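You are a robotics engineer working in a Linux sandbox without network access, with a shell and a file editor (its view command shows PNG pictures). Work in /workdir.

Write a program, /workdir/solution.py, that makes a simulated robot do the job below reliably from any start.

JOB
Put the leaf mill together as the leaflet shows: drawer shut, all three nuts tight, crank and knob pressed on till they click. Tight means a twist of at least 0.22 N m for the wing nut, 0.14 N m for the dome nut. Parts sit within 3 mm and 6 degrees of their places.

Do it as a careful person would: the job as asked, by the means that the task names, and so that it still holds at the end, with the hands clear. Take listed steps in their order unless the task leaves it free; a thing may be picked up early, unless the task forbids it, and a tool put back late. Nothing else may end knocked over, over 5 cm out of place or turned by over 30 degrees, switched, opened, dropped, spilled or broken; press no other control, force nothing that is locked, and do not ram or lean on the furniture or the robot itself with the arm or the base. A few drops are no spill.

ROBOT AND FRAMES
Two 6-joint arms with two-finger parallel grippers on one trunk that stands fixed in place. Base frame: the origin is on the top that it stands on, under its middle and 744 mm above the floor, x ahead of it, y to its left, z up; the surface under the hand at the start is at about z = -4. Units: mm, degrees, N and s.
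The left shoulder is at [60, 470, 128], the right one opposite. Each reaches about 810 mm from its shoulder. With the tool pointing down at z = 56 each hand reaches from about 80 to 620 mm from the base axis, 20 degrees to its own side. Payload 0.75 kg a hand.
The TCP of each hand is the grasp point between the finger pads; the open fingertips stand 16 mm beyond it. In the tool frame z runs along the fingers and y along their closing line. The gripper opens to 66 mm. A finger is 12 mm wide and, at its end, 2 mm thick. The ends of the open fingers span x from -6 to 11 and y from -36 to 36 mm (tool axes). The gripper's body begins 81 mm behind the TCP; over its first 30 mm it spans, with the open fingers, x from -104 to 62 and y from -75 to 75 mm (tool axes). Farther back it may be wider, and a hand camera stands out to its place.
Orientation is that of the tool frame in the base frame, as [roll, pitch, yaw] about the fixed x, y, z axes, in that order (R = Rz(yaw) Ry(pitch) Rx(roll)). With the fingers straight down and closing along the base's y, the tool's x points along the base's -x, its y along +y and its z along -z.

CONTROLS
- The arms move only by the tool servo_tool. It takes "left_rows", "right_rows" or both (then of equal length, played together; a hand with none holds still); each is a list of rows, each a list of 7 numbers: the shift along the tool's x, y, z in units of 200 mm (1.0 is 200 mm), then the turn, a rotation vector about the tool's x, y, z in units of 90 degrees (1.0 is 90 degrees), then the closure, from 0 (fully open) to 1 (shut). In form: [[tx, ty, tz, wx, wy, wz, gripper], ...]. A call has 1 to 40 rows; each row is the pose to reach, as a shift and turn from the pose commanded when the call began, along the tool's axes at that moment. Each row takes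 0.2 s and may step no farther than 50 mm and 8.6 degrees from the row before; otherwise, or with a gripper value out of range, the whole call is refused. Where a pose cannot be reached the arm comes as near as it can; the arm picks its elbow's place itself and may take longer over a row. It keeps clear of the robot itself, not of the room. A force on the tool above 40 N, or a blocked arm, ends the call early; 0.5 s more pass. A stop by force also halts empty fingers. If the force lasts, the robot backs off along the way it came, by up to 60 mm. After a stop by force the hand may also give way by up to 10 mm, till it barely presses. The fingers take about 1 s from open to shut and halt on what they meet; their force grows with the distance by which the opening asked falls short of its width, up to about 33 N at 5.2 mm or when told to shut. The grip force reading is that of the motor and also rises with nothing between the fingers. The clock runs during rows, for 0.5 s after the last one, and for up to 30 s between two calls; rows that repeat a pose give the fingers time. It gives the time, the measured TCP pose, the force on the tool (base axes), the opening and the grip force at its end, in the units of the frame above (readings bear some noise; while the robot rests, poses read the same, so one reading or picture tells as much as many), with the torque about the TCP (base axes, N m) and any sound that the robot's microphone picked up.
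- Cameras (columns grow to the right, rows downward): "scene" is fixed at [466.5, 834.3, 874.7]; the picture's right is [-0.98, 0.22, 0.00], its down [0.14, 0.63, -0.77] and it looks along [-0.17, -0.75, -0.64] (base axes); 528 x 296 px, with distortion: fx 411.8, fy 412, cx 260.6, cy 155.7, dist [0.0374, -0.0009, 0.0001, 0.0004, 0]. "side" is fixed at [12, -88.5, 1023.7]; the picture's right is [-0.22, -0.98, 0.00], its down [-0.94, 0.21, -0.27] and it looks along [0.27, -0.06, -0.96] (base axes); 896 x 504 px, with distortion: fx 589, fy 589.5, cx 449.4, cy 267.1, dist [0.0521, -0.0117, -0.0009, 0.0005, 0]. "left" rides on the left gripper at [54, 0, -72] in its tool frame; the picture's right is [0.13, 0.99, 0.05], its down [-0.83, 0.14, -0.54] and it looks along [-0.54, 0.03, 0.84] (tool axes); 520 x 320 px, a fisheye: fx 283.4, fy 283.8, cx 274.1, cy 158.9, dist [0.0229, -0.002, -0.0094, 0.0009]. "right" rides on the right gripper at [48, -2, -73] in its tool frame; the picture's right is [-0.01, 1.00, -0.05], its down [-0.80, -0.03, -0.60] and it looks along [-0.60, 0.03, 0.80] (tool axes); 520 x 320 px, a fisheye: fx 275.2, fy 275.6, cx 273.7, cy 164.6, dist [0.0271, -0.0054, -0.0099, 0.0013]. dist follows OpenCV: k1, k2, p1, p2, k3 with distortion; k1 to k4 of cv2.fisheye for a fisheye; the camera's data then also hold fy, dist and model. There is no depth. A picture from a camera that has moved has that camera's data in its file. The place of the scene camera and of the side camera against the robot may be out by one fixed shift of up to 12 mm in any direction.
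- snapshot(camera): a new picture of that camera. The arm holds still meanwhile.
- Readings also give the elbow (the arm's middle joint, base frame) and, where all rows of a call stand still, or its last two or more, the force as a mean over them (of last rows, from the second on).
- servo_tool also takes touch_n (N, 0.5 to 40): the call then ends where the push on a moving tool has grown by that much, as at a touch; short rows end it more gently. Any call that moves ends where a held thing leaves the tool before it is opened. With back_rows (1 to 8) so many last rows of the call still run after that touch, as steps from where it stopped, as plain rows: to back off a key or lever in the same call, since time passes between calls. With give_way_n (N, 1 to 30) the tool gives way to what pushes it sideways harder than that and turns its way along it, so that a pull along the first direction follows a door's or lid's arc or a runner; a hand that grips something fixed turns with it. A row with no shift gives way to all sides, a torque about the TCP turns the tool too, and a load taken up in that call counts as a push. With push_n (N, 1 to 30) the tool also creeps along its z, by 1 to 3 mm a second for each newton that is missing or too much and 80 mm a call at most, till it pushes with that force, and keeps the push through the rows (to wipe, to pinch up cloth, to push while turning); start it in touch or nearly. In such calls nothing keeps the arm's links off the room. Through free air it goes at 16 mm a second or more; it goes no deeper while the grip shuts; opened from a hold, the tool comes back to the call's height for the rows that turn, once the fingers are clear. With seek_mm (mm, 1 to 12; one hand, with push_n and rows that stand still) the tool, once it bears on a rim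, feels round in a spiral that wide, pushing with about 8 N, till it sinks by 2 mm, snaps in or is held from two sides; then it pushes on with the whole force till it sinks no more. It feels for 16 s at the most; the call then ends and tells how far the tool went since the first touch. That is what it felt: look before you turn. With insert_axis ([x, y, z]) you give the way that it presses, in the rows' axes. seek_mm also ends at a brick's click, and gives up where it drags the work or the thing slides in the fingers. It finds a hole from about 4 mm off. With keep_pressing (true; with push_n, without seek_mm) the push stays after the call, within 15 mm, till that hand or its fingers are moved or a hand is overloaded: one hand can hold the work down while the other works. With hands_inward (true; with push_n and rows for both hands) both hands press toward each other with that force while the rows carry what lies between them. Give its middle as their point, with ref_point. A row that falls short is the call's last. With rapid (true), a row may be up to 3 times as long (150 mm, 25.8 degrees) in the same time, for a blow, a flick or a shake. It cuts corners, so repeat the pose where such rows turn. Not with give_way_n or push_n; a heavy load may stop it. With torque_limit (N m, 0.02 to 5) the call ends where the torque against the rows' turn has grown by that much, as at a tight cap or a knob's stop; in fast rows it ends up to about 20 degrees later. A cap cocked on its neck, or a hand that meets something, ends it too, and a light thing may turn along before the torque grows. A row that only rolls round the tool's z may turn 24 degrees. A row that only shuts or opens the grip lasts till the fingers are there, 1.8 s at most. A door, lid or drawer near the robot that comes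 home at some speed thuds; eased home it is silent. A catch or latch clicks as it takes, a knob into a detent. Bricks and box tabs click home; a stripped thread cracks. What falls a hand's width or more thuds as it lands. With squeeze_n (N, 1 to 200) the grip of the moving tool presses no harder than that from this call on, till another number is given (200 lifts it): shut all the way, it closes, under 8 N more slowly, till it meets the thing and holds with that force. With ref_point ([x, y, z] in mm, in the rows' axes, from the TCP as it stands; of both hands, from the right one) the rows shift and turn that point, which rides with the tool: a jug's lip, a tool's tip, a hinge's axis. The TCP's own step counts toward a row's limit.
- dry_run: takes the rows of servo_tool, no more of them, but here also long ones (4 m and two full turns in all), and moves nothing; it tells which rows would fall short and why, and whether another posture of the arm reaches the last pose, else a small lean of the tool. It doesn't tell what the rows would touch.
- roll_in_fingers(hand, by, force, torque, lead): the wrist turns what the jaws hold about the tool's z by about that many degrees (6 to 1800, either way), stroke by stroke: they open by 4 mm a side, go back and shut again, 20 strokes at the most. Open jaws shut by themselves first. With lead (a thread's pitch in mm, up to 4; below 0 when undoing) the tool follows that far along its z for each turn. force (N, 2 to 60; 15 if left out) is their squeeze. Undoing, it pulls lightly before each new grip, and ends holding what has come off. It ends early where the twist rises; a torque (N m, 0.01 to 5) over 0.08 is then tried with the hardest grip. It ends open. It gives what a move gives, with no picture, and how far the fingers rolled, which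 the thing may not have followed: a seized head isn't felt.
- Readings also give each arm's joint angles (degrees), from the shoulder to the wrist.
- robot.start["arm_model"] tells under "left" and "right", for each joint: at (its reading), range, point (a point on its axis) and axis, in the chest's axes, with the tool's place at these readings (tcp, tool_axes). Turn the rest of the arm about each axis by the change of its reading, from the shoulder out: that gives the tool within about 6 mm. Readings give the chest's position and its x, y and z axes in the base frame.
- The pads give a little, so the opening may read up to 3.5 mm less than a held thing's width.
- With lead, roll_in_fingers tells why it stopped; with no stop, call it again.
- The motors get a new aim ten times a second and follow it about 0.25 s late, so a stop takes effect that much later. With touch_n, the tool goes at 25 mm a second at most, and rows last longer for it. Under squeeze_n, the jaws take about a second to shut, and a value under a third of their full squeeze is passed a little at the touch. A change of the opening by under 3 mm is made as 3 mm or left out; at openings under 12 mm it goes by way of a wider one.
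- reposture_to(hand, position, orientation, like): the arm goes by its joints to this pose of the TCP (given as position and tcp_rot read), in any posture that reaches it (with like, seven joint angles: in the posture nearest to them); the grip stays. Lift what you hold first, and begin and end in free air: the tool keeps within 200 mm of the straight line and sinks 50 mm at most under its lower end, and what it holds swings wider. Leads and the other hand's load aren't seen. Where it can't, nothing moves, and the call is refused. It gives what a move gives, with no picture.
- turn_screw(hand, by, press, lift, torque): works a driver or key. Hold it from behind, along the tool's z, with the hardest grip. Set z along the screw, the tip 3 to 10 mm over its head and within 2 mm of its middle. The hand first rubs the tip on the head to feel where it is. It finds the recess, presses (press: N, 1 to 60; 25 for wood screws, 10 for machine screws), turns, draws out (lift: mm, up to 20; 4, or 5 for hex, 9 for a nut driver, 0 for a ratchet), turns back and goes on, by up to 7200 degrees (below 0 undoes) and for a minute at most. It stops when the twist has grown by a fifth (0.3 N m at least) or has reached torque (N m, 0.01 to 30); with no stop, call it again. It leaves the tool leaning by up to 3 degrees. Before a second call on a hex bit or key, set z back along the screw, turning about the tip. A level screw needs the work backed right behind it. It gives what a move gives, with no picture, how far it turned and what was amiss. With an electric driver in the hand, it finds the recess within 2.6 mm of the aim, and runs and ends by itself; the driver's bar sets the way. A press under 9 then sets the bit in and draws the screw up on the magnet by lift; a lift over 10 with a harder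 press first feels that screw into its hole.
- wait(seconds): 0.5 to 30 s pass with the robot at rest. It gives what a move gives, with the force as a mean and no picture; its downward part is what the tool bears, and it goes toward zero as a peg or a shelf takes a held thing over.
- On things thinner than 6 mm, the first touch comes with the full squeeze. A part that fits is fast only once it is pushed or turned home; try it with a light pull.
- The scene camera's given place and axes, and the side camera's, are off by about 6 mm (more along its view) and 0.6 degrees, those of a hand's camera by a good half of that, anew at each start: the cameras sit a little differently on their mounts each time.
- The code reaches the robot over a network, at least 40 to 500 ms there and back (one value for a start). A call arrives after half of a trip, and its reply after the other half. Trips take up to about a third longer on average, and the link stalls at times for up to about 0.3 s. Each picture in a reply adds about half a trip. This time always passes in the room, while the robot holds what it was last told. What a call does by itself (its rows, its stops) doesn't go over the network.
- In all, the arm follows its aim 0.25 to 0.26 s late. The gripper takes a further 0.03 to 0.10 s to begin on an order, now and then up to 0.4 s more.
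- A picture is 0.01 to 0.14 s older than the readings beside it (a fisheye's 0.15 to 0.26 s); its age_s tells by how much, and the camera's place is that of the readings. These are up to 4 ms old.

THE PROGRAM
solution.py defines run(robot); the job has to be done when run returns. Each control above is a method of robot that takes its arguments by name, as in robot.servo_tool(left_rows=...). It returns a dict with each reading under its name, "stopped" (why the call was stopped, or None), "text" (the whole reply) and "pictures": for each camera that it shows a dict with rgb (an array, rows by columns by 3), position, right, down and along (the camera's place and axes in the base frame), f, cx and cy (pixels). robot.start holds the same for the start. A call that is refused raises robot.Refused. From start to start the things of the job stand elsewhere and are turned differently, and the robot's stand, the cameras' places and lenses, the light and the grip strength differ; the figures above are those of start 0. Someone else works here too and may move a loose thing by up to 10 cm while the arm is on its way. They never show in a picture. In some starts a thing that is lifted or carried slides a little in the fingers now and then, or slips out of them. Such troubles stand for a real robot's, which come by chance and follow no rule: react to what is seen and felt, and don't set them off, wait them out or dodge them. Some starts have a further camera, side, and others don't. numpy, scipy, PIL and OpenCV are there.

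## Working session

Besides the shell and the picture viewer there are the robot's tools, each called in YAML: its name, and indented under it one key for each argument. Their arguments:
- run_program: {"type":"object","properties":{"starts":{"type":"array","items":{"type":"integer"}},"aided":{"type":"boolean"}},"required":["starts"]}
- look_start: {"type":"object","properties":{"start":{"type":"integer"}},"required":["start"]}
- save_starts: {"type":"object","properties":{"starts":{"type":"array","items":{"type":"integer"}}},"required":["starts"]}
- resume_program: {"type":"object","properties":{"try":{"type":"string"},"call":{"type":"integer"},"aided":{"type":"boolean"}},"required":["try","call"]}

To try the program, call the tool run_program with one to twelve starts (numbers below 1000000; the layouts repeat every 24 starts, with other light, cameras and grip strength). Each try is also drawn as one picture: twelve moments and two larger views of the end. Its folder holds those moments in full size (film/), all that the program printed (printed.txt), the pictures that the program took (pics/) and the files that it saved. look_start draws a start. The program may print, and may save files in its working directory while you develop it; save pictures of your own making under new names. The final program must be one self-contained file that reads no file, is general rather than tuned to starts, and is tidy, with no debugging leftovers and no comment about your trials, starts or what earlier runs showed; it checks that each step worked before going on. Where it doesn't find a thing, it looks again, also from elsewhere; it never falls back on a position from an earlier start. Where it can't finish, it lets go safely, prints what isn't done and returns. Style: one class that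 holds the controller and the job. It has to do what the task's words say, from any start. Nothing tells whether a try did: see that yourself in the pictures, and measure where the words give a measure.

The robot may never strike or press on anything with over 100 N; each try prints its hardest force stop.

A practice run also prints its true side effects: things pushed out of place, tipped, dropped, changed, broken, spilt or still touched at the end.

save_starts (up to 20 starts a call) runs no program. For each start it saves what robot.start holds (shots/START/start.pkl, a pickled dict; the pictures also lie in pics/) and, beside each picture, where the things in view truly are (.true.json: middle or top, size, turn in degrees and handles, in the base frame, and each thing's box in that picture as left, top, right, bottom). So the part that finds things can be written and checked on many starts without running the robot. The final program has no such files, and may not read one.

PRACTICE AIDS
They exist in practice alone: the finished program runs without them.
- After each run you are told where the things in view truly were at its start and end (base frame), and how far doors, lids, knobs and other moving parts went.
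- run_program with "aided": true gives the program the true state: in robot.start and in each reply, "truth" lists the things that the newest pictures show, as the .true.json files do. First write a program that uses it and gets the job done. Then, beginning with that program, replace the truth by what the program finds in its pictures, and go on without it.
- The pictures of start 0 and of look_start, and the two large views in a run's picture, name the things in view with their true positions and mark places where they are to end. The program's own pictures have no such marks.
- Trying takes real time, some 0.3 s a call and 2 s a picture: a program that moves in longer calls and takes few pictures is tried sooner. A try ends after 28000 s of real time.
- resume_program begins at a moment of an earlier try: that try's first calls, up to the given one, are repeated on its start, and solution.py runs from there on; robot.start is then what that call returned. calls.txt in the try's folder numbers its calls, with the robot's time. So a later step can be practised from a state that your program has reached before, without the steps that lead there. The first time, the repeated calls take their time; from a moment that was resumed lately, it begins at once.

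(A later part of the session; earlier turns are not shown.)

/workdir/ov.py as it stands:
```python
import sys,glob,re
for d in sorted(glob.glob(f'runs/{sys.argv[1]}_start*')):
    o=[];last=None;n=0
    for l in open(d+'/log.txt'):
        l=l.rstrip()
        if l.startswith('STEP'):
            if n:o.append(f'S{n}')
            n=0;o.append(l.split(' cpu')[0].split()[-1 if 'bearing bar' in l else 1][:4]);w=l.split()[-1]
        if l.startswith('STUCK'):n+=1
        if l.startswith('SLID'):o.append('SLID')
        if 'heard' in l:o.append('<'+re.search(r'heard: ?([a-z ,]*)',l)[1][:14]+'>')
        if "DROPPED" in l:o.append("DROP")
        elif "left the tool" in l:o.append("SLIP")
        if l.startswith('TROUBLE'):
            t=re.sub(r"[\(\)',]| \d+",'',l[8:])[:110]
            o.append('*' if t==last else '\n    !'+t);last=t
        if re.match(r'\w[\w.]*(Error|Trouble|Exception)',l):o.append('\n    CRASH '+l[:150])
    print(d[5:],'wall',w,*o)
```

run_program:
  starts: [92,90,91,93,94,95]
  aided: true

```text
start 92: the simulator could not run this start; take another

start 90: the program ran to its end; ended at 3082 s after 1653 calls; force stops 1, the hardest at 41 N; side effects: mill rest is still touched; picture: runs/050_start90/film.png
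truly, at the start (base frame, mm): powder drawer middle [170.0, -21.0, 15.0], turned -80.0 degrees; foot bearing middle [52.0, -165.0, 5.0], turned -77.0 degrees; spindle middle [434.0, -476.0, 66.0], turned -144.0 degrees; cone burr middle [294.0, 191.0, 6.0], turned -88.0 degrees; ring burr middle [70.0, -332.0, 7.0], turned -122.0 degrees; spacer middle [166.0, 66.0, 7.0], turned -68.0 degrees; spacer middle [190.0, 144.0, 7.0], turned -94.0 degrees; clamp plate middle [410.0, -113.0, 9.0], turned 114.0 degrees; copper hopper middle [437.0, 91.0, 20.0], turned -89.0 degrees; bearing bar middle [285.0, -364.0, 1.0], turned -127.0 degrees; flanged bush middle [246.0, -306.0, 1.0], turned -121.0 degrees; nylon collar middle [206.0, -297.0, -1.0], turned -54.0 degrees; wing nut middle [361.0, 55.0, 3.0], turned -102.0 degrees; wing nut middle [154.0, -229.0, 3.0], turned -128.0 degrees; crank middle [374.0, -359.0, 8.0], turned -132.0 degrees; dome nut middle [171.0, -397.0, 3.0], turned -99.0 degrees
truly, at the end (base frame, mm): powder drawer middle [268.0, -164.0, 26.0], turned -97.0 degrees; foot bearing middle [286.0, -167.0, 60.0], turned -112.0 degrees; spindle middle [286.0, -167.0, 122.0], turned -85.0 degrees; cone burr middle [286.0, -167.0, 84.0], turned -125.0 degrees; ring burr middle [286.0, -167.0, 75.0], turned 82.0 degrees; spacer middle [278.0, -236.0, 75.0], turned -105.0 degrees; spacer middle [294.0, -98.0, 75.0], turned -101.0 degrees; clamp plate middle [286.0, -166.0, 92.0], turned 83.0 degrees; copper hopper middle [286.0, -167.0, 116.0], turned -126.0 degrees; bearing bar middle [287.0, -167.0, 142.0], turned -96.0 degrees; flanged bush middle [246.0, -306.0, 1.0], turned -121.0 degrees; nylon collar middle [174.0, -350.0, -1.0], turned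 -55.0 degrees; wing nut middle [294.0, -98.0, 106.0], turned 97.0 degrees; wing nut middle [278.0, -236.0, 106.0], turned -74.0 degrees; crank middle [374.0, -359.0, 8.0], turned -132.0 degrees; dome nut middle [170.0, -394.0, 3.0], turned -93.0 degrees

start 91: the program ran to its end; ended at 4020 s after 1514 calls; force stops 0; side effects: none; picture: runs/050_start91/film.png
truly, at the start (base frame, mm): powder drawer middle [208.0, 32.0, 23.0], turned -77.0 degrees; foot bearing middle [160.0, 178.0, 12.0], turned -134.0 degrees; spindle middle [435.0, -477.0, 80.0], turned -39.0 degrees; cone burr middle [91.0, -234.0, 13.0], turned -142.0 degrees; ring burr middle [216.0, -448.0, 14.0], turned -109.0 degrees; spacer middle [387.0, 146.0, 14.0], turned -100.0 degrees; spacer middle [169.0, -287.0, 14.0], turned -77.0 degrees; clamp plate middle [432.0, -153.0, 16.0], turned 75.0 degrees; copper hopper middle [474.0, 107.0, 29.0], turned -124.0 degrees; bearing bar middle [381.0, -323.0, 8.0], turned -103.0 degrees; flanged bush middle [307.0, -331.0, 7.0], turned -92.0 degrees; nylon collar middle [172.0, -348.0, 6.0], turned -99.0 degrees; wing nut middle [320.0, 141.0, 10.0], turned -90.0 degrees; wing nut middle [349.0, 64.0, 10.0], turned -115.0 degrees; crank middle [449.0, -347.0, 16.0], turned -88.0 degrees; dome nut middle [210.0, -329.0, 10.0], turned -99.0 degrees
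truly, at the end (base frame, mm): powder drawer middle [299.0, -140.0, 36.0], turned -95.0 degrees; foot bearing middle [319.0, -142.0, 74.0], turned -153.0 degrees; cone burr middle [319.0, -142.0, 99.0], turned 154.0 degrees; ring burr middle [319.0, -142.0, 90.0], turned -175.0 degrees; spacer middle [327.0, -65.0, 90.0], turned -136.0 degrees; spacer middle [312.0, -219.0, 90.0], turned -98.0 degrees; clamp plate middle [319.0, -141.0, 109.0], turned -96.0 degrees; copper hopper middle [319.0, -140.0, 135.0], turned -141.0 degrees; bearing bar middle [318.0, -142.0, 164.0], turned -98.0 degrees; flanged bush middle [318.0, -142.0, 173.0], turned -45.0 degrees; nylon collar middle [318.0, -142.0, 187.0], turned 171.0 degrees; wing nut middle [327.0, -65.0, 123.0], turned 75.0 degrees; wing nut middle [312.0, -218.0, 123.0], turned -104.0 degrees; crank middle [315.0, -184.0, 209.0], turned -94.0 degrees; dome nut middle [317.0, -143.0, 217.0], turned -45.0 degrees; crank knob middle [312.0, -225.0, 223.0], turned -44.0 degrees

start 93: the program ran to its end; ended at 3263 s after 1452 calls; force stops 0; side effects: none; picture: runs/050_start93/film.png
truly, at the start (base frame, mm): powder drawer middle [204.0, -16.0, 21.0], turned -86.0 degrees; foot bearing middle [143.0, -219.0, 11.0], turned -109.0 degrees; spindle middle [314.0, -520.0, 72.0], turned 171.0 degrees; cone burr middle [184.0, -344.0, 12.0], turned -99.0 degrees; ring burr middle [72.0, -330.0, 13.0], turned -137.0 degrees; spacer middle [261.0, 129.0, 13.0], turned -103.0 degrees; spacer middle [342.0, 208.0, 13.0], turned -138.0 degrees; clamp plate middle [442.0, -125.0, 16.0], turned -91.0 degrees; copper hopper middle [473.0, 73.0, 26.0], turned -95.0 degrees; bearing bar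 middle [337.0, -329.0, 7.0], turned -93.0 degrees; flanged bush middle [397.0, -167.0, 7.0], turned -74.0 degrees; nylon collar middle [175.0, -266.0, 5.0], turned -77.0 degrees; wing nut middle [205.0, 85.0, 9.0], turned -57.0 degrees; wing nut middle [339.0, 150.0, 9.0], turned -81.0 degrees; crank middle [445.0, -280.0, 14.0], turned -67.0 degrees; dome nut middle [275.0, -398.0, 9.0], turned -106.0 degrees
truly, at the end (base frame, mm): powder drawer middle [293.0, -138.0, 32.0], turned -95.0 degrees; foot bearing middle [311.0, -139.0, 67.0], turned -143.0 degrees; spindle middle [311.0, -140.0, 127.0], turned -114.0 degrees; cone burr middle [311.0, -139.0, 90.0], turned 150.0 degrees; ring burr middle [311.0, -139.0, 81.0], turned 69.0 degrees; spacer middle [305.0, -209.0, 81.0], turned -137.0 degrees; spacer middle [317.0, -71.0, 81.0], turned -172.0 degrees; clamp plate middle [312.0, -139.0, 98.0], turned -95.0 degrees; copper hopper middle [311.0, -138.0, 122.0], turned -115.0 degrees; bearing bar middle [311.0, -140.0, 148.0], turned -96.0 degrees; flanged bush middle [311.0, -140.0, 156.0], turned -22.0 degrees; nylon collar middle [311.0, -140.0, 168.0], turned -58.0 degrees; wing nut middle [305.0, -209.0, 111.0], turned 47.0 degrees; wing nut middle [317.0, -70.0, 111.0], turned 50.0 degrees; crank middle [308.0, -177.0, 189.0], turned -94.0 degrees; dome nut middle [311.0, -140.0, 195.0], turned 126.0 degrees

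start 94: the program ran to its end; ended at 956 s after 420 calls; force stops 0; side effects: none; picture: runs/050_start94/film.png
truly, at the start (base frame, mm): powder drawer middle [163.0, -4.0, 18.0], turned -85.0 degrees; foot bearing middle [355.0, -438.0, 8.0], turned -112.0 degrees; spindle middle [518.0, -326.0, 71.0], turned 149.0 degrees; cone burr middle [256.0, -318.0, 9.0], turned -113.0 degrees; ring burr middle [171.0, -350.0, 10.0], turned -45.0 degrees; spacer middle [192.0, 225.0, 10.0], turned -58.0 degrees; spacer middle [119.0, 209.0, 10.0], turned -46.0 degrees; clamp plate middle [417.0, -123.0, 13.0], turned 82.0 degrees; copper hopper middle [419.0, 48.0, 24.0], turned -86.0 degrees; bearing bar middle [376.0, -286.0, 4.0], turned -114.0 degrees; flanged bush middle [244.0, -191.0, 4.0], turned -96.0 degrees; nylon collar middle [178.0, -212.0, 2.0], turned -79.0 degrees; wing nut middle [288.0, 110.0, 7.0], turned -88.0 degrees; wing nut middle [443.0, 159.0, 7.0], turned -107.0 degrees; crank middle [442.0, -308.0, 12.0], turned -73.0 degrees; dome nut middle [283.0, -381.0, 6.0], turned -135.0 degrees
truly, at the end (base frame, mm): powder drawer middle [301.0, -78.0, 30.0], turned -91.0 degrees; foot bearing middle [320.0, -79.0, 65.0], turned -66.0 degrees; spindle middle [519.0, -391.0, 0.0], turned -49.0 degrees; cone burr middle [256.0, -318.0, 9.0], turned -113.0 degrees; ring burr middle [171.0, -350.0, 10.0], turned -45.0 degrees; spacer middle [192.0, 225.0, 10.0], turned -58.0 degrees; spacer middle [119.0, 209.0, 10.0], turned -46.0 degrees; clamp plate middle [417.0, -123.0, 13.0], turned 82.0 degrees; copper hopper middle [419.0, 48.0, 24.0], turned -86.0 degrees; bearing bar middle [376.0, -286.0, 4.0], turned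 -114.0 degrees; flanged bush middle [244.0, -191.0, 4.0], turned -96.0 degrees; nylon collar middle [178.0, -212.0, 2.0], turned -79.0 degrees; wing nut middle [288.0, 110.0, 7.0], turned -88.0 degrees; wing nut middle [443.0, 159.0, 7.0], turned -107.0 degrees; crank middle [444.0, -343.0, 12.0], turned -91.0 degrees; dome nut middle [283.0, -381.0, 6.0], turned -135.0 degrees

start 95: the program ran to its end; ended at 4092 s after 1850 calls; force stops 1, the hardest at 41 N; side effects: none; picture: runs/050_start95/film.png
truly, at the start (base frame, mm): powder drawer middle [197.0, 52.0, 18.0], turned -72.0 degrees; foot bearing middle [175.0, -252.0, 7.0], turned -100.0 degrees; spindle middle [543.0, -405.0, 72.0], turned 91.0 degrees; cone burr middle [88.0, -225.0, 8.0], turned -43.0 degrees; ring burr middle [158.0, -368.0, 9.0], turned -87.0 degrees; spacer middle [317.0, 81.0, 9.0], turned -79.0 degrees; spacer middle [224.0, 138.0, 9.0], turned -114.0 degrees; clamp plate middle [437.0, -140.0, 10.0], turned 88.0 degrees; copper hopper middle [446.0, 87.0, 23.0], turned -71.0 degrees; bearing bar middle [377.0, -339.0, 3.0], turned -87.0 degrees; flanged bush middle [285.0, -359.0, 2.0], turned -98.0 degrees; nylon collar middle [249.0, -311.0, 1.0], turned -132.0 degrees; wing nut middle [326.0, 134.0, 5.0], turned -102.0 degrees; wing nut middle [353.0, 208.0, 5.0], turned -98.0 degrees; crank middle [448.0, -373.0, 11.0], turned -73.0 degrees; dome nut middle [306.0, -453.0, 5.0], turned -78.0 degrees
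truly, at the end (base frame, mm): powder drawer middle [316.0, -139.0, 29.0], turned -93.0 degrees; foot bearing middle [335.0, -140.0, 66.0], turned -119.0 degrees; spindle middle [335.0, -140.0, 132.0], turned 174.0 degrees; cone burr middle [335.0, -140.0, 91.0], turned -51.0 degrees; ring burr middle [335.0, -139.0, 82.0], turned 91.0 degrees; spacer middle [331.0, -214.0, 82.0], turned -138.0 degrees; spacer middle [339.0, -65.0, 82.0], turned -148.0 degrees; clamp plate middle [336.0, -139.0, 100.0], turned 87.0 degrees; copper hopper middle [336.0, -139.0, 125.0], turned -19.0 degrees; bearing bar middle [335.0, -140.0, 154.0], turned -96.0 degrees; flanged bush middle [335.0, -140.0, 162.0], turned -21.0 degrees; nylon collar middle [335.0, -141.0, 175.0], turned -100.0 degrees; wing nut middle [332.0, -214.0, 114.0], turned -119.0 degrees; wing nut middle [339.0, -65.0, 114.0], turned -111.0 degrees; crank middle [333.0, -181.0, 197.0], turned -92.0 degrees; dome nut middle [335.0, -141.0, 204.0], turned -176.0 degrees
```

```bash
cd /workdir; python ov.py 050 | cut -c1-220
```

```text
050_start90 wall 1832 foun draw 
    !the nylon collar isnt where it was [fit_drawer insert_drawer check_place] S1 foot spin cone ring spac spac clam wing SLIP wing SLIP hopp bar flan 
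    !the hand doesnt get to its place [mount bring prepare <genexpr> move_aside take grip settle] 
    !the flanged bush isnt where it was [mount bring prepare <genexpr> move_aside take grip] 
    !the flanged bush isnt between the fingers [mount bring prepare <genexpr> move_aside take grip] 
    !the flanged bush isnt where it was [mount bring prepare <genexpr> move_aside take grip] 
    !the hand doesnt get to its place [mount bring prepare <genexpr> move_aside take grip settle] 
    !the flanged bush isnt where it was [mount bring prepare <genexpr> move_aside take grip] 
    !the flanged bush isnt between the fingers [mount bring prepare <genexpr> move_aside take grip] 
    !the flanged bush isnt where it was [mount bring prepare <genexpr> move_aside take grip] 
    !the hand came down on something [mount bring prepare <genexpr> move_aside take grip settle] 
    CRASH lib.Trouble: the hand came down on something
050_start91 wall 3895 foun draw foot S2 spin cone S1 ring spac spac clam wing SLIP S1 wing hopp bar flan nylo cran <snap> S2 dome knob <snap> end
050_start92 wall 3131 foun draw S1 foot spin S36 cone S1 ring spac S1 spac clam S23 wing SLIP wing SLIP hopp bar flan S1 nylo S2 cran 
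    !the crank isnt home [mount] * * <snap> *
050_start93 wall 3631 foun draw S1 foot spin cone ring spac spac clam wing SLIP wing hopp bar flan S1 nylo cran <snap> dome knob <snap> end
050_start94 wall 620 foun draw S3 foot spin 
    !the spindle has gone down beside its bearing [mount] 
    !the spindle isnt where it was [mount] 
    !there is no way to take the spindle [mount bring prepare] * * * * * * 
    CRASH lib.Trouble: there is no way to take the spindle
050_start95 wall 3843 foun draw foot spin cone ring spac spac clam <thud> SLIP 
    !the hand was stopped on its way [mount bring carry travel] 
    !the clamp plate isnt where it was [let_go check_load] wing SLIP wing hopp <thud> SLIP 
    !the hand was stopped on its way [mount bring carry travel] 
    !the hopper isnt where it was [let_go check_load] S1 bar SLIP 
    !the hand was stopped on its way [mount bring carry travel] 
    !the bearing bar isnt where it was [let_go check_load] S1 flan S1 nylo cran <snap> S1 dome S2 knob <snap> end 
    !the spindle doesnt stand upright [straighten]
```

```bash
cd /workdir && wc -l src/*.py && cat st.sh && ls runs | tail -20
```

```text
   223 src/a_geom.py
   116 src/b_calib.py
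   139 src/c_shape.py
   129 src/d_fit.py
   185 src/e_parts.py
   164 src/f_find.py
   201 src/z1_move.py
   304 src/z2_see.py
   741 src/z3_job.py
  2202 total
# st.sh RUN_START STEP [nth]: short log of one step
awk -v s="$2" -v n="${3:-1}" '/^STEP/{on=($2==s && ++c==n)} on' runs/$1/log.txt | grep -E "^(likely|refit|width|TROUBLE|TRUE|measure|SLID|spindle|grasp|STUCK|   pressed$4)|left the tool" | sed -E 's/ \[\(.*\(.([a-z_]+)., [0-9]+\), \(.([a-z_]+)., [0-9]+\)\]/ @\1.\2/; s/ F \[.*//; s/ +/ /g; s/\. / /g; s/\.\]/]/g; s/\.0([], ])/\1/g' | cut -c1-130 | uniq -c | sed 's/^ *1 //'
046_start79
046_start80
046_start81
046_start82
046_start85
046_start86
047_start86
048_start87
048_start88
048_start89
048_start90
048_start91
048_start92
049_start86
050_start90
050_start91
050_start92
050_start93
050_start94
050_start95
```

```bash
cd /workdir && cat src/z3_job.py
```

```text
    # ------------------------------------------------------------ taking and putting down

    def stance(self, arm, thing, grasp, frame, period, clearance, rise):
        """The best of the like turns of a thing's frame for a grasp: its merit, and that frame."""
        frames = frame @ upright((0, 0, 0), np.arange(0, 360, period or 15))
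        tools, points = frames @ hand_on(grasp, thing.scale), hand_points(min(66, grasp.width * thing.scale + 2 * grasp.gap))
        low, high = np.split(joints_for(arm, np.vstack([tools, shifted(tools, EZ * rise)])), 2)
        reach, heights = np.minimum(leeway(low), leeway(high)), tools[:, 2, :3] @ points.T + tools[:, 2, 3:] - self.table
        usable = np.flatnonzero((reach > 0) & (heights > np.where(points[:, 2] > -20, -0.5, 6)).all(1))
        if len(usable):
            frames, tools = frames[usable], tools[usable]
            room = np.min([clearance(shifted(tools, EZ * height), points, 9.0) for height in (0, 10, 25, 45)], axis=0)
            cramping = self.cramping(arm, tools)
            merit = np.minimum(reach[usable], 12) / 4 - np.abs(low[usable, 5]) / 90 + room - cramping / 3
            merit -= 20 * (np.abs(tools[:, 2, 1]) - np.abs(tools[:, 2, 1]).min())  # the fingers close as level as they can
            for tried in thing.tried:
                merit -= 5 * (length((tools - tried)[:, :3, 3]) < 20) * ((tools * tried)[:, :3, :3].sum((1, 2)) > 2.8)
            shaft = np.outer(np.arange(52, 240, 8), EZ)
            for best in islice((i for i in np.argsort(-merit)
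                                if room[i] > 2 and clearance(shifted(tools[i], shaft), points, 6.0).min() > 0.6 * room[i]), 6):
                if not cramping[best] or self.is_allowed(arm, tools[best]):
                    return merit[best], frames[best]
        return -np.inf, frame

    def choose_grasp(self, arm, thing, goal, step=None, grasps=()):
        """A grasp that suits a thing both where it is and at its goal, with its frames at the two places.
        Without a step, the goal is another place on the table."""
        clearance, options = self.room(thing), []
        period, rise = (step.period, (step.stops[0] - step.z) * self.scale + 12) if step else (thing.kind.period, 45)
        for grasp in grasps or thing.kind.grasps:
            if step and grasp.spare and not thing.on_mill:
                continue
            merit, start = self.stance(arm, thing, grasp, thing.pose, thing.kind.period, clearance, 45)
            if np.isfinite(merit):
                more, end = self.stance(arm, thing, grasp, goal, period, clearance, rise)
                if step and step.name == "drawer":
                    more = min(more, self.stance(arm, thing, grasp, goal @ pose(EX * 48), period, clearance, rise)[0])
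                options.append((merit + more - abs(grasp.lean) / 10 - 3 * grasp.spare, grasp, start, end))
        merit, *choice = max(options, key=lambda option: option[0], default=[-np.inf])
        print("grasp", thing.name, arm.name, round(merit, 1), choice and (choice[0].lean, choice[0].width)) #D
        return choice if np.isfinite(merit) else None

    def grip(self, arm, thing, grasp):
        """Looks at a thing from close by and closes the fingers on it."""
        hand, width = hand_on(grasp, thing.scale), grasp.width * thing.scale
        arm.closure = max(0.0, 1 - (width + 2 * grasp.gap) / 66)
        above = (thing.form.skin - grasp.point) @ thing.pose[2, :3] * thing.scale
        thing.tried.append(thing.pose @ hand)
        self.travel(arm, shifted(thing.pose @ hand, EZ * (above.max() + 25)))
        if not thing.on_mill and not self.refit(thing, [self.look(arm)]) and not self.refit(
                thing, self.look_at(arm, thing.pose[:3, 3], 2, 140 + thing.form.radius)):
            raise Lost(thing)
        self.settle(arm, shifted(thing.pose @ hand, EZ * (above.max() + 5)), 1.2)
        self.settle(arm, shifted(thing.pose @ hand, EZ * 0.3), 0.8)
        self.open_to(arm, 0)
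        print("width", thing.name, arm.opening, round(width, 1)) #D
        if abs(arm.opening - width + 0.8) > 2.5:
            raise Trouble(f"the {thing.name} isn't between the fingers") if len(thing.tried) % 2 else Lost(thing)
        thing.tried.pop()
        arm.load, arm.grip, arm.held_width, arm.slipped = thing, inverse(arm.tool) @ thing.pose, arm.opening, False
        arm.grip[1, 3], arm.rest = inverse(hand)[1, 3], resting(thing, thing.pose[:3, :3])

    def take(self, arm, thing, grasp):
        self.make_way_for(arm)
        self.grip(arm, thing, grasp)
        for _ in range(2 if thing.name == "spindle" else 1):
            self.glide(arm, shifted(arm.tool, EZ * 20), 6)
            self.check_load(arm)
            self.check_grip(arm)

    def check_load(self, arm):
        if arm.slipped or arm.opening < min(2.5, arm.held_width / 2):
            thing, arm.load = arm.load, None
            thing.pose = arm.tool @ arm.grip
            raise Lost(thing)

    def release(self, arm, gap=5.0, rise=30.0):
        """Lets go and lifts the hand off."""
        if arm.load:
            arm.load.pose, arm.load = arm.tool @ arm.grip, None
        self.open_to(arm, arm.opening + 2 * gap + 1)
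        self.glide(arm, shifted(arm.tool, EZ * rise), 8)

    def set_down(self, arm, frame):
        tool = frame @ inverse(arm.grip)
        self.travel(arm, shifted(tool, EZ * 20))
        self.check_load(arm)
        self.glide(arm, shifted(tool, EZ * 4), 6)
        self.glide(arm, shifted(tool, EZ * -2), 2, push=0 * EZ)
        arm.load.pose, arm.load = pose((*(arm.tool @ arm.grip)[:2, 3], frame[2, 3]), frame[:3, :3]), None
        self.open_to(arm, arm.opening + 11)
        if abs(tool[2, 1]) > 0.5:  # a finger is under the part
            self.glide(arm, arm.tool @ pose(EZ * -25), 5)
        self.glide(arm, shifted(arm.tool, EZ * 30), 8)

    def free_places(self, arm, thing, rest):
        """Poses on the table where a hand may leave a thing, resting like this, for the right hand; the best first."""
        spots = table_grid((130, -460), (480, 130), 20, self.table).reshape(-1, 3)
        yaws = heading(self.mill.pose[:3, 0]) + np.arange(0, (thing.kind.period or 1) if rest[2, 2] > 0.99 else 360, 45)
        frames = upright(spots[:, None], yaws).reshape(-1, 4, 4) @ rest
        skin = thing.form.skin[::1 + len(thing.form.skin) // 60] * thing.scale
        kept = [self.plate_rest] + [self.drawer_way()] * (not self.named("drawer").on_mill and thing.name != "drawer")
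        room, places = self.room(thing, *kept)(frames, skin, 45.0), frames[:, :3, 3]
        merit = room - length(places - thing.pose[:3, 3]) / 50 - np.maximum(0, 200 - length(places)) / 2
        merit -= 12 * (self.off_mill(np.linspace(thing.pose[:3, 3], places, 12)[2:]).min(0) < 25 + thing.form.radius / 2)
        for hand in {arm.name, "right"}:
            merit -= np.maximum(0, np.abs(length((places - shoulder(hand))[:, :2]) - 385) - 135) / 4
        chosen = []
        while len(chosen) < 25 and room[best := merit.argmax()] > 12:
            chosen.append(frames[best])
            merit -= 3 * (length(places - places[best]) < 30) + 99 * (np.arange(len(merit)) == best)
        return chosen

    def move_aside(self, step):
        """Either hand sets a part down at a free place from where the right hand can fit it. A part that has
        fallen over may first have to be laid so that the right hand can stand it up, or else be tipped over.
        Tells whether there was a way."""
        thing, stands = step.thing, step.name != "spindle"
        rests = [(resting(thing), "fit")] * stands
        if thing.pose[2, 2] < 0.99:
            rests += [(rest, "stand" if stands else "fit") for rest in resting_poses(thing) if abs(rest[2, 2]) < 0.7]
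            rests += [(rest, "turn") for rest in (*tipped_poses(thing), resting(thing, turn(EZ * 90) @ thing.pose[:3, :3]))]
        arms = sorted(self.arms, key=lambda arm: arm is not self.nearer_arm(thing.pose[:3, 3]))
        for (rest, purpose), arm in product(rests, arms):
            grasps = [grasp for grasp in thing.kind.grasps if self.choose_grasp(arm, thing, thing.pose, grasps=[grasp])]
            for frame in self.free_places(arm, thing, rest) if grasps else ():
                if choice := self.choose_grasp(arm, thing, frame, grasps=grasps):
                    grasp, start, thing.pose = choice
                    if purpose == "stand":
                        suits = self.choose_grasp(self.right, thing, upright((*frame[:2, 3], self.table), heading(frame[:3, 1]) - 90))
                    else:
                        suits = purpose == "turn" or self.choose_grasp(self.right, thing, self.goal_of(step), step)
                    frame, thing.pose = thing.pose, start
                    if suits:
                        self.check_place(frame[:3, 3], thing.form.radius + 15, thing)
                        self.take(arm, thing, grasp)
                        self.set_down(arm, frame)
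                        step.moved = True
                        if start[2, 2] < 0.99:
                            self.find_again(thing)
                        return True
        return False

    def prepare(self, step):
        """Moves a step's part, or else those next to it, till the right hand can take it. Returns the grasp and its frames."""
        def gap_to(other):
            return length(middle_of(other.thing, other.thing.pose) - middle_of(step.thing, step.thing.pose)) - other.thing.form.radius

        for _ in range(6):
            if choice := self.choose_grasp(self.right, step.thing, self.goal_of(step), step):
                return choice
            others = [other for other in self.steps if not (other is step or other.thing.on_mill or other.moved) and gap_to(other) < 90]
            if step.thing.on_mill or not any(self.move_aside(other) for other in (step, *sorted(others, key=gap_to))):
                break
        raise Trouble(f"there is no way to take the {step.name}")

    # ------------------------------------------------------------ fitting parts

    def seat(self, y, z, x=0.0):
        """A pose in the finished mill."""
        return self.mill.pose @ pose(np.array([x, y, z]) * self.scale)

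    def in_mill(self, frame):
        """The place of a pose in the mill, at the parts' middle size."""
        return apply(inverse(self.mill.pose), frame[:3, 3]) / self.scale

    def goal_of(self, step):
        if step.name == "drawer":
            return self.seat(0, SILL, FRONT - 84.5)
        if step.name == "knob" and self.named("crank").on_mill:
            return self.named("crank").pose @ pose(np.array([0, step.y, step.z - CRANK_FOOT]) * self.scale)
        if step.name == "flanged bush" and self.named("bearing bar").on_mill:
            x, y, _ = self.in_mill(self.named("bearing bar").pose)
            return self.seat(y, step.z, x)
        return self.seat(step.y, step.z)

    def way_down(self, step, goal):
        """The poses that a part goes through. Near the spindle's tip, it leans with the spindle."""
        foot, lean = pose(self.seat(0, SPINDLE_FOOT)[:3, 3]), np.degrees(np.cross(EZ, self.named("spindle").pose[:3, 2]))
        heights = np.array([step.stops[0] + 12, step.stops[0] + 3, *step.stops[1:], step.z + step.tight])
        leaning = np.interp(step.stops[0] - heights, (14.5, 19), (1, 0)) * on_spindle(step)
        return [foot @ pose(axes=turn(lean * share)) @ inverse(foot) @ goal @ pose(EZ * (z - step.z) * self.scale)
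                for z, share in zip(heights, leaning)]

    def feed(self, frame):
        """Moves the right hand's load straight to a pose, in touch. Returns by how much it falls short."""
        arm = self.right
        goal = frame @ inverse(arm.grip)
        way = unit(goal[:3, 3] - arm.tool[:3, 3])
        self.glide(arm, goal, 4, push=0 * EZ, touch_n=14)
        print('   off', (arm.tool @ arm.grip - frame)[:3, 3].round(1), 'z', self.in_mill(arm.tool @ arm.grip)[2].round(1)) #D
        self.check_load(arm)
        return (goal - arm.tool)[:3, 3] @ way

    def lead(self, frames, way):
        """Leads the load this way through the poses. Where it catches, it is drawn back and tried
        a little aside. Tells whether it got through."""
        arm, aside = self.right, np.eye(4)
        across, swivel = unit(np.cross(way, EY)), 0.7 * (arm.load.name == "clamp plate")
        for frame in frames:
            # The spindle goes aside with the part; a tilt centres the bore's mouth on the shoulder under its thread.
            tries, tilt = 0, 1.8 * (length(self.in_mill(frame) - EZ * 191) < 6)
            while self.feed(frame @ aside) > (2.2 if frame is not frames[-1] or tries < 2 else 3.2):
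                tries += 1
                print("STUCK", arm.load.name, tries) #D
                if tries > 22:
                    return False
                offset = turn(way * 137.5 * tries) @ across * [1, 1 + 2 * abs(way[0]), 1] @ frame[:3, :3]
                aside = pose(offset * 0.55 * (1 + (tries - 1) % 14) ** 0.5,
                             turn(np.cross(EZ, offset) * tilt * (1 + tries % 3) + EZ * swivel * (tries % 3 - 1)))
                back = shifted(frame @ aside, way * ((arm.tool @ arm.grip - frame)[:3, 3] @ way - 2.5))
                self.feed(back)
                if arm.load.name == "hopper":
                    self.check_grip(arm)
                self.settle(arm, back @ inverse(arm.grip), 0.9)
            aside = pose(aside[:3, 3] * 0.7)
        return True

    def press(self, force, tool=None):
        """The right hand presses with a force where it stands, or towards a pose."""
        arm = self.right
        return not self.follow(arm, joints_for(arm, [arm.tool if tool is None else tool] * 5), push=force)["stopped"]

    def bring(self, step):
        """Takes a step's part, from the table or from where it got stuck, and leads it down as far
        as it goes freely. Returns its goal, or None if it didn't get there."""
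        arm, thing = self.right, step.thing
        grasp, thing.pose, goal = self.prepare(step)
        if thing.on_mill:
            self.grip(arm, thing, grasp)
            twist = heading((inverse(goal) @ thing.pose)[:3, 0])
            goal = goal @ upright((0, 0, 0), twist - wrapped(twist, step.period or 1))
        else:
            self.take(arm, thing, grasp)
        hover, entry, *frames, last = self.way_down(step, goal)
        if not thing.on_mill:
            self.carry(arm, hover @ inverse(arm.grip))
            self.check_grip(arm)
            self.settle(arm, entry @ inverse(arm.grip))
            self.clicked = False
        through = self.lead(frames[int(thing.on_mill):step.loose], -EZ)
        if through and step.loose:
            if thing.on_mill:
                self.check_grip(arm)
            self.settle(arm, frames[step.loose - 1] @ inverse(arm.grip))
        below = [frame for frame in frames[step.loose:] if frame[2, 3] < (arm.tool @ arm.grip)[2, 3]]
        through = through and self.lead(below + [last], -EZ)
< truncated lines 249-456 >
...ons, key=lambda option: option[0])[1]

    def fit_wing_nut(self, step):
        """Sets a wing nut on its stud and turns it by its wings, with the open fingers as a spanner."""
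        arm, nut = self.right, step.thing
        if not nut.on_mill:
            self.find_spindle()
            self.bring(step)
            self.release(arm, 2, 20)
        self.open_to(arm, 15.8 * self.scale + 4.7)
        lean, height = self.spanner_lean(step), min(self.in_mill(nut.pose)[2], step.z)
        for count in range(30):
            pivot = self.pivot(self.seat(step.y, height + 9)[:3, 3], lean)
            above, wings = shifted(pivot, EZ * 18), heading(nut.pose[:3, 1] @ pivot[:3, :3])
            if count == 0:
                self.travel(arm, above @ fingertips(wrapped(wings - 50, 180) + 50))
            self.sweep(above, wrapped(wings - 50, 180) + 50)
            view = self.look(arm)
            nut.pose, quality = locate(nut, upright(self.seat(step.y, height)[:3, 3], heading(nut.pose[:3, 0])), [view],
                                       [0.8, 0.8, 0, 0, 0, 25])
            off = wrapped(heading(nut.pose[:3, 1] @ pivot[:3, :3]) - wings, 180)
            print("   wings off", off.round(), round(quality, 2)) #D
            if count % 5 == 0: self.show(view, nut, "wings") #D
            if abs(off) > 20:
                self.sweep(above, wrapped(wings + off - 50, 180) + 50)
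            self.settle(arm, pivot @ fingertips(self.bearing(pivot)), 1.5)
            tight = self.stroke(step, pivot, WING_NUT_TWIST)
            height = max(PLATE_TOP, height - 0.62)
            nut.pose = upright(self.seat(step.y, height)[:3, 3], heading(-arm.tool[:3, 0]) + 135)
            self.sweep(pivot, self.bearing(pivot) + 20, push=0 * EZ)
            self.glide(arm, above @ fingertips(self.bearing(pivot)))
            if tight:
                self.measure(nut, [0.8, 0.8, 3, 0, 0, 20])
                if self.in_mill(nut.pose)[2] < PLATE_TOP + 2 + 0.4 * step.tries:
                    return
                break
        raise Trouble("a wing nut isn't tight")

    def find_crank(self):
        """Sees where the crank points and how the spindle stands."""
        crank, hub, foot = self.named("crank"), self.seat(0, CRANK_FOOT)[:3, 3], self.seat(0, SPINDLE_FOOT)
        spread = [0.05, 0.05, 0.1, 1.2, 1.2, 10]
        self.set_crank(upright(hub, heading(crank.pose[:3, 0])))
        if self.measure(crank, spread, about=foot) < 0.25:
            views = self.look_at(self.right, hub, 3, 210)
            self.set_crank(max((locate(crank, upright(hub, yaw), views, spread, about=foot) for yaw in range(0, 360, 8)),
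                               key=lambda fitted: fitted[1])[0])
            if self.measure(crank, spread, about=foot) < 0.18:
                raise Trouble("the crank isn't seen")
        self.set_crank(crank.pose)

    def set_crank(self, frame):
        """Notes the pose of the crank and of what is fast to it."""
        for step in self.steps:
            if step.name in ("spindle", "crank", "dome nut", "knob") and step.thing.on_mill:
                step.thing.pose = frame @ pose(np.array([0, step.y, step.z - CRANK_FOOT]) * self.scale)

    def turn_crank(self, yaw, within):
        """Takes the crank by its hub, or by the dome nut, and turns it to a yaw in the mill, till both
        its ends lie within so many mm of the mill's middle plane."""
        arm, crank = self.right, self.named("crank")
        for count in range(6):
            self.find_crank()
            angle = wrapped(yaw - heading((inverse(self.mill.pose) @ crank.pose)[:3, 0]))
            aside = max(abs(self.in_mill(crank.pose @ pose(EY * y))[0]) for y in (0, -CRANK_THROW))
            if abs(angle) < 20 and aside < within + 0.3 * count:
                return
            across = self.bearing_of(crank.pose[:3, 1])
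            first, by = min(((first, by) for first in wrapped(across + np.array([0, 180]))
                             for by in (angle, angle - 360 * np.sign(angle))), key=lambda way: max(abs(way[0]), abs(sum(way))))
            pivot = self.straddle_top(first)
            self.open_to(arm, 0)
            last = np.clip(self.bearing(pivot) + by, -160, 160)
            self.sweep(pivot, last, push=0 * EZ)
            self.release(arm, 5, 30)
            self.set_crank(upright(self.seat(0, CRANK_FOOT)[:3, 3], heading(crank.pose[:3, 0]) + last - first))
        raise Trouble("the crank doesn't turn as it should")

    def bearing_of(self, way):
        """The right hand's bearing over the spindle when its camera looks this way."""
        return heading(way @ self.pivot(self.mill.pose[:3, 3])[:3, :3])

    def straddle_top(self, bearing):
        """Sets the right hand on the mill's axis, open round the dome nut or the crank's hub. Returns the pivot."""
        arm, lean = self.right, length(self.in_mill(self.named("crank").pose)[:2])
        tip, width = (CRANK_TOP + 4.5, 25.8) if self.named("dome nut").on_mill else (CRANK_FOOT + 2.5, 20.8)
        pivot = self.pivot(self.seat(0, tip)[:3, 3])
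        arm.closure = max(0.0, 1 - (width * self.scale + 10 + 2 * lean) / 66)
        self.travel(arm, shifted(pivot, EZ * 40) @ fingertips(bearing))
        self.settle(arm, pivot @ fingertips(bearing))
        return pivot

    def hold_crank(self):
        """Turns the crank towards the left hand, which then keeps it from turning along with the dome nut."""
        arm, crank = self.left, self.named("crank")
        fork = pose(np.array([0, 13 - CRANK_THROW, 3]) * self.scale) @ fingertips(90, 70)
        self.turn_crank(180, 5)
        if not self.named("dome nut").on_mill:
            self.find_spindle()
        self.make_way_for(arm)
        arm.closure = 0.25
        self.travel(arm, shifted(crank.pose @ fork, EZ * 45))
        self.settle(arm, crank.pose @ fork, 3)
        view = self.look(arm)
        seen, _ = locate(crank, crank.pose, [view], [2.5, 2, 2, 0, 0, 1])
        print("left sees", _, (seen - crank.pose)[:3, 3], arm.joints) #D
        self.settle(arm, seen @ fork, 1.5)
        self.open_to(arm, 19.2 * self.scale + 3)
        self.show(view, crank, "fork", False); self.show(self.look(arm), crank, "fork", False) #D

    def fit_dome_nut(self, step):
        arm, nut = self.right, step.thing
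        if not nut.on_mill:
            self.prepare(step)
        self.make_way_for(arm)
        self.hold_crank()
        self.left.busy = True
        if not nut.on_mill:
            self.bring(step)
        spindle, height = self.named("spindle").pose, min(self.in_mill(nut.pose)[2], step.z + step.tight + 0.7)
        for _ in range(25):
            pivot = self.pivot(apply(spindle, EZ * (height + 3.5 - SPINDLE_FOOT) * self.scale))
            if step.snug and not arm.load:
                self.open_to(self.left, 0)
                if self.left.opening < 8:
                    raise Trouble("the left hand has lost the crank")
            if not arm.load:
                arm.closure = 1 - (25.8 * self.scale + 11) / 66
                if length((arm.tool - pivot)[:2, 3]) > 12:
                    self.travel(arm, shifted(pivot, EZ * 25) @ fingertips(130))
                self.sweep(shifted(pivot, EZ * 4), 130)
                self.settle(arm, pivot @ fingertips(130), 0.9)
                self.open_to(arm, 0)
                if abs(arm.opening - 25.3 * self.scale) > 2.5:
                    raise Lost(nut)
            start, arm.load = self.bearing(pivot), None
            tight = self.stroke(step, shifted(pivot, -EZ), DOME_NUT_TWIST)
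            height = max(step.z, height - (start - self.bearing(pivot)) / 290)
            nut.pose = self.seat(0, height)
            self.open_to(arm, 25.8 * self.scale + 11)
            self.show(self.look(arm), nut, "dome", False); self.tell("dome nut", "crank", "bearing bar") #D
            if tight:
                break
        self.glide(arm, shifted(arm.tool, EZ * 30))
        self.let_crank_go()
        if not (self.is_seated(step) and tight):
            raise Trouble("the dome nut isn't tight")

    def let_crank_go(self):
        self.make_way_for(self.left)
        self.left.busy = False
        self.release(self.left, 12, 45)
        self.park(self.left)

    # ------------------------------------------------------------ the whole job

    def bar_twist(self):
        """Sees how far the crank has dragged the bearing bar round."""
        bar = self.named("bearing bar")
        self.measure(bar, [2, 2, 0, 0, 0, 8], yaw=-20)
        return wrapped(heading((inverse(self.mill.pose) @ bar.pose)[:3, 0]), 180)

    def straighten_bar(self):
        bar = self.named("bearing bar")
        for count in range(3):
            twist = self.bar_twist()
            if abs(twist) < 2 + 0.5 * count or not (choice := self.choose_grasp(self.right, bar, bar.pose, grasps=BAR_END)):
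                return
            grasp, bar.pose, _ = choice
            self.grip(self.right, bar, grasp)
            for share in shares(abs(twist) / 10, ease=False):
                self.feed(bar.pose @ upright((0, 0, 0), -twist * share))
            self.release(self.right, 4, 20)

    def nudge(self, spot, width, way):
        """Pushes a round part of that width this way till its middle is at the spot. The hand stands
        still beyond the spot, so that only one of the closing fingers meets the part."""
        arm, outwards = self.right, heading(spot - shoulder("right"))
        tool = pose(spot + 3 * way) @ fingertips(outwards + wrapped(heading(way) + 90 - outwards, 180))
        arm.closure = 0.0
        self.travel(arm, shifted(tool, EZ * 30))
        self.settle(arm, tool, 0.8)
        self.open_to(arm, width + 2 * (apply(arm.tool, PAD) - spot) @ way)
        self.open_to(arm, 66)
        self.glide(arm, shifted(tool, EZ * 30))

    def straighten(self):
        """Sets the bearing bar and the crank as the leaflet shows them, and the spindle upright. The top has
        to be nudged past its place by its play, most of all against the crank's weight, and farther each time."""
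        dome, knob, pushes = ("dome nut", 0, CRANK_TOP + 4.5, 25.8), ("knob", -CRANK_THROW, CRANK_TOP + 17, 27.4), []
        self.straighten_bar()
        self.turn_crank(0, 8)
        for count in range(15):
            misses = [(part, axis, -np.sign(off)) for part, axis in ((dome, 1), (dome, 0), (knob, 0))
                      if abs(off := self.in_mill(self.named(part[0]).pose)[axis]) > 0.9 + 0.1 * count]
            print("top", self.in_mill(self.named("dome nut").pose)[:2], self.in_mill(self.named("knob").pose)[0].round(2), misses[:1]); self.tell("dome nut", "hopper") #D
            if not misses:
                if abs(self.bar_twist()) > 4.5:
                    raise Trouble("the bearing bar isn't straight")
                return
            (name, y, z, width), axis, sign = push = misses[0]
            way, play = sign * self.mill.pose[:3, axis], 2 + 2 * sign if axis else 1.0 * (name == "dome nut")
            self.nudge(self.seat(y, z)[:3, 3] + way * (play + 1.2 * min(pushes.count(push), 4)), width * self.scale, way)
            pushes.append(push)
            self.find_crank()
        raise Trouble("the spindle doesn't stand upright")

    def let_go(self):
        """After trouble: a part that is on the mill stays there, any other is set down."""
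        for arm in self.arms:
            if arm.load:
                self.check_load(arm)
            thing = arm.load
            if thing is None or thing.on_mill:
                if not arm.busy and (thing or arm.closure == 1):
                    self.release(arm, 5, 20)
            elif thing.name == "spindle" and arm.rest[2, 2] > 0.9:
                block = pose(self.in_peg_block()[:3, 3], (arm.tool @ arm.grip)[:3, :3])
                self.travel(arm, shifted(block, EZ * 40) @ inverse(arm.grip))
                self.lead([shifted(block, EZ * height) for height in (32, 23, 15, 0)], -EZ)
                self.release(arm, 5, 70)
            else:
                self.set_down(arm, self.place_for_load(arm))
        if self.left.busy:
            self.let_crank_go()

    def place_for_load(self, arm):
        clearance, points = self.room(arm.load), hand_points(arm.opening + 11)
        for place in self.free_places(arm, arm.load, arm.rest):
            frames = place @ upright((0, 0, 0), np.arange(0, 360 if arm.rest[2, 2] > 0.99 else 1, arm.load.kind.period or 30))
            tools = frames @ inverse(arm.grip)
            merit = np.minimum(leeway(joints_for(arm, tools)), clearance(tools, points)) - self.cramping(arm, tools)
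            if merit.max() > 4:
                return frames[merit.argmax()]
        raise Trouble(f"there is no place for the {arm.load.name}")

    def attempt(self, action, step=None):
        """Does an action, and tries again after trouble."""
        lost = None
        for count in range(9 if step else 3):
            try:
                if count:
                    self.let_go()
                if lost:
                    self.find_again(lost)
                    lost = None
                return action(step) if step else action()
            except (Trouble, self.robot.Refused) as trouble:
                print("TROUBLE", trouble, [(f.name, f.lineno) for f in __import__("traceback").extract_tb(trouble.__traceback__)][1:]) #D
                print(f"Trouble: {trouble}.")
                lost, last = getattr(trouble, "thing", lost), trouble
                if step and step.thing.on_mill:
                    step.tries = min(step.tries + 1, 3)
        raise Trouble(last)

    def assign_parts(self):
        """Of two like parts, the one that lies farther left goes to the left."""
        free = sorted(self.things, key=lambda thing: -thing.pose[1, 3])
        for step in self.steps:
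            step.thing = free.pop([thing.name for thing in free].index(step.name))

    def do(self, step):
        actions = {"drawer": self.fit_drawer, "wing nut": self.fit_wing_nut, "dome nut": self.fit_dome_nut, "knob": self.fit_knob}
        self.attempt(actions.get(step.name, self.mount), step)
        if step.name in ("crank", "knob"):
            self.findings.append(f"{step.name} {'clicked' if self.clicked else 'down, but no click heard'}")

    def build(self):
        left = [step.name for step in self.steps] + ["straightening"]
        try:
            self.attempt(self.find_things)
            self.assign_parts()
            for step in self.steps:
                self.do(step)
                left.pop(0)
            self.attempt(self.straighten)
            print(f"The mill is put together: {', '.join(self.findings)}.")
        except Trouble as trouble:
            print(f"Stopped, as {trouble}. Not done: {', '.join(left)}.")
        for action in (self.let_go, lambda: self.park(self.right), lambda: self.park(self.left)):
            with suppress(Trouble, self.robot.Refused):
                action()


def run(robot):
    MillBuilder(robot).build()
```

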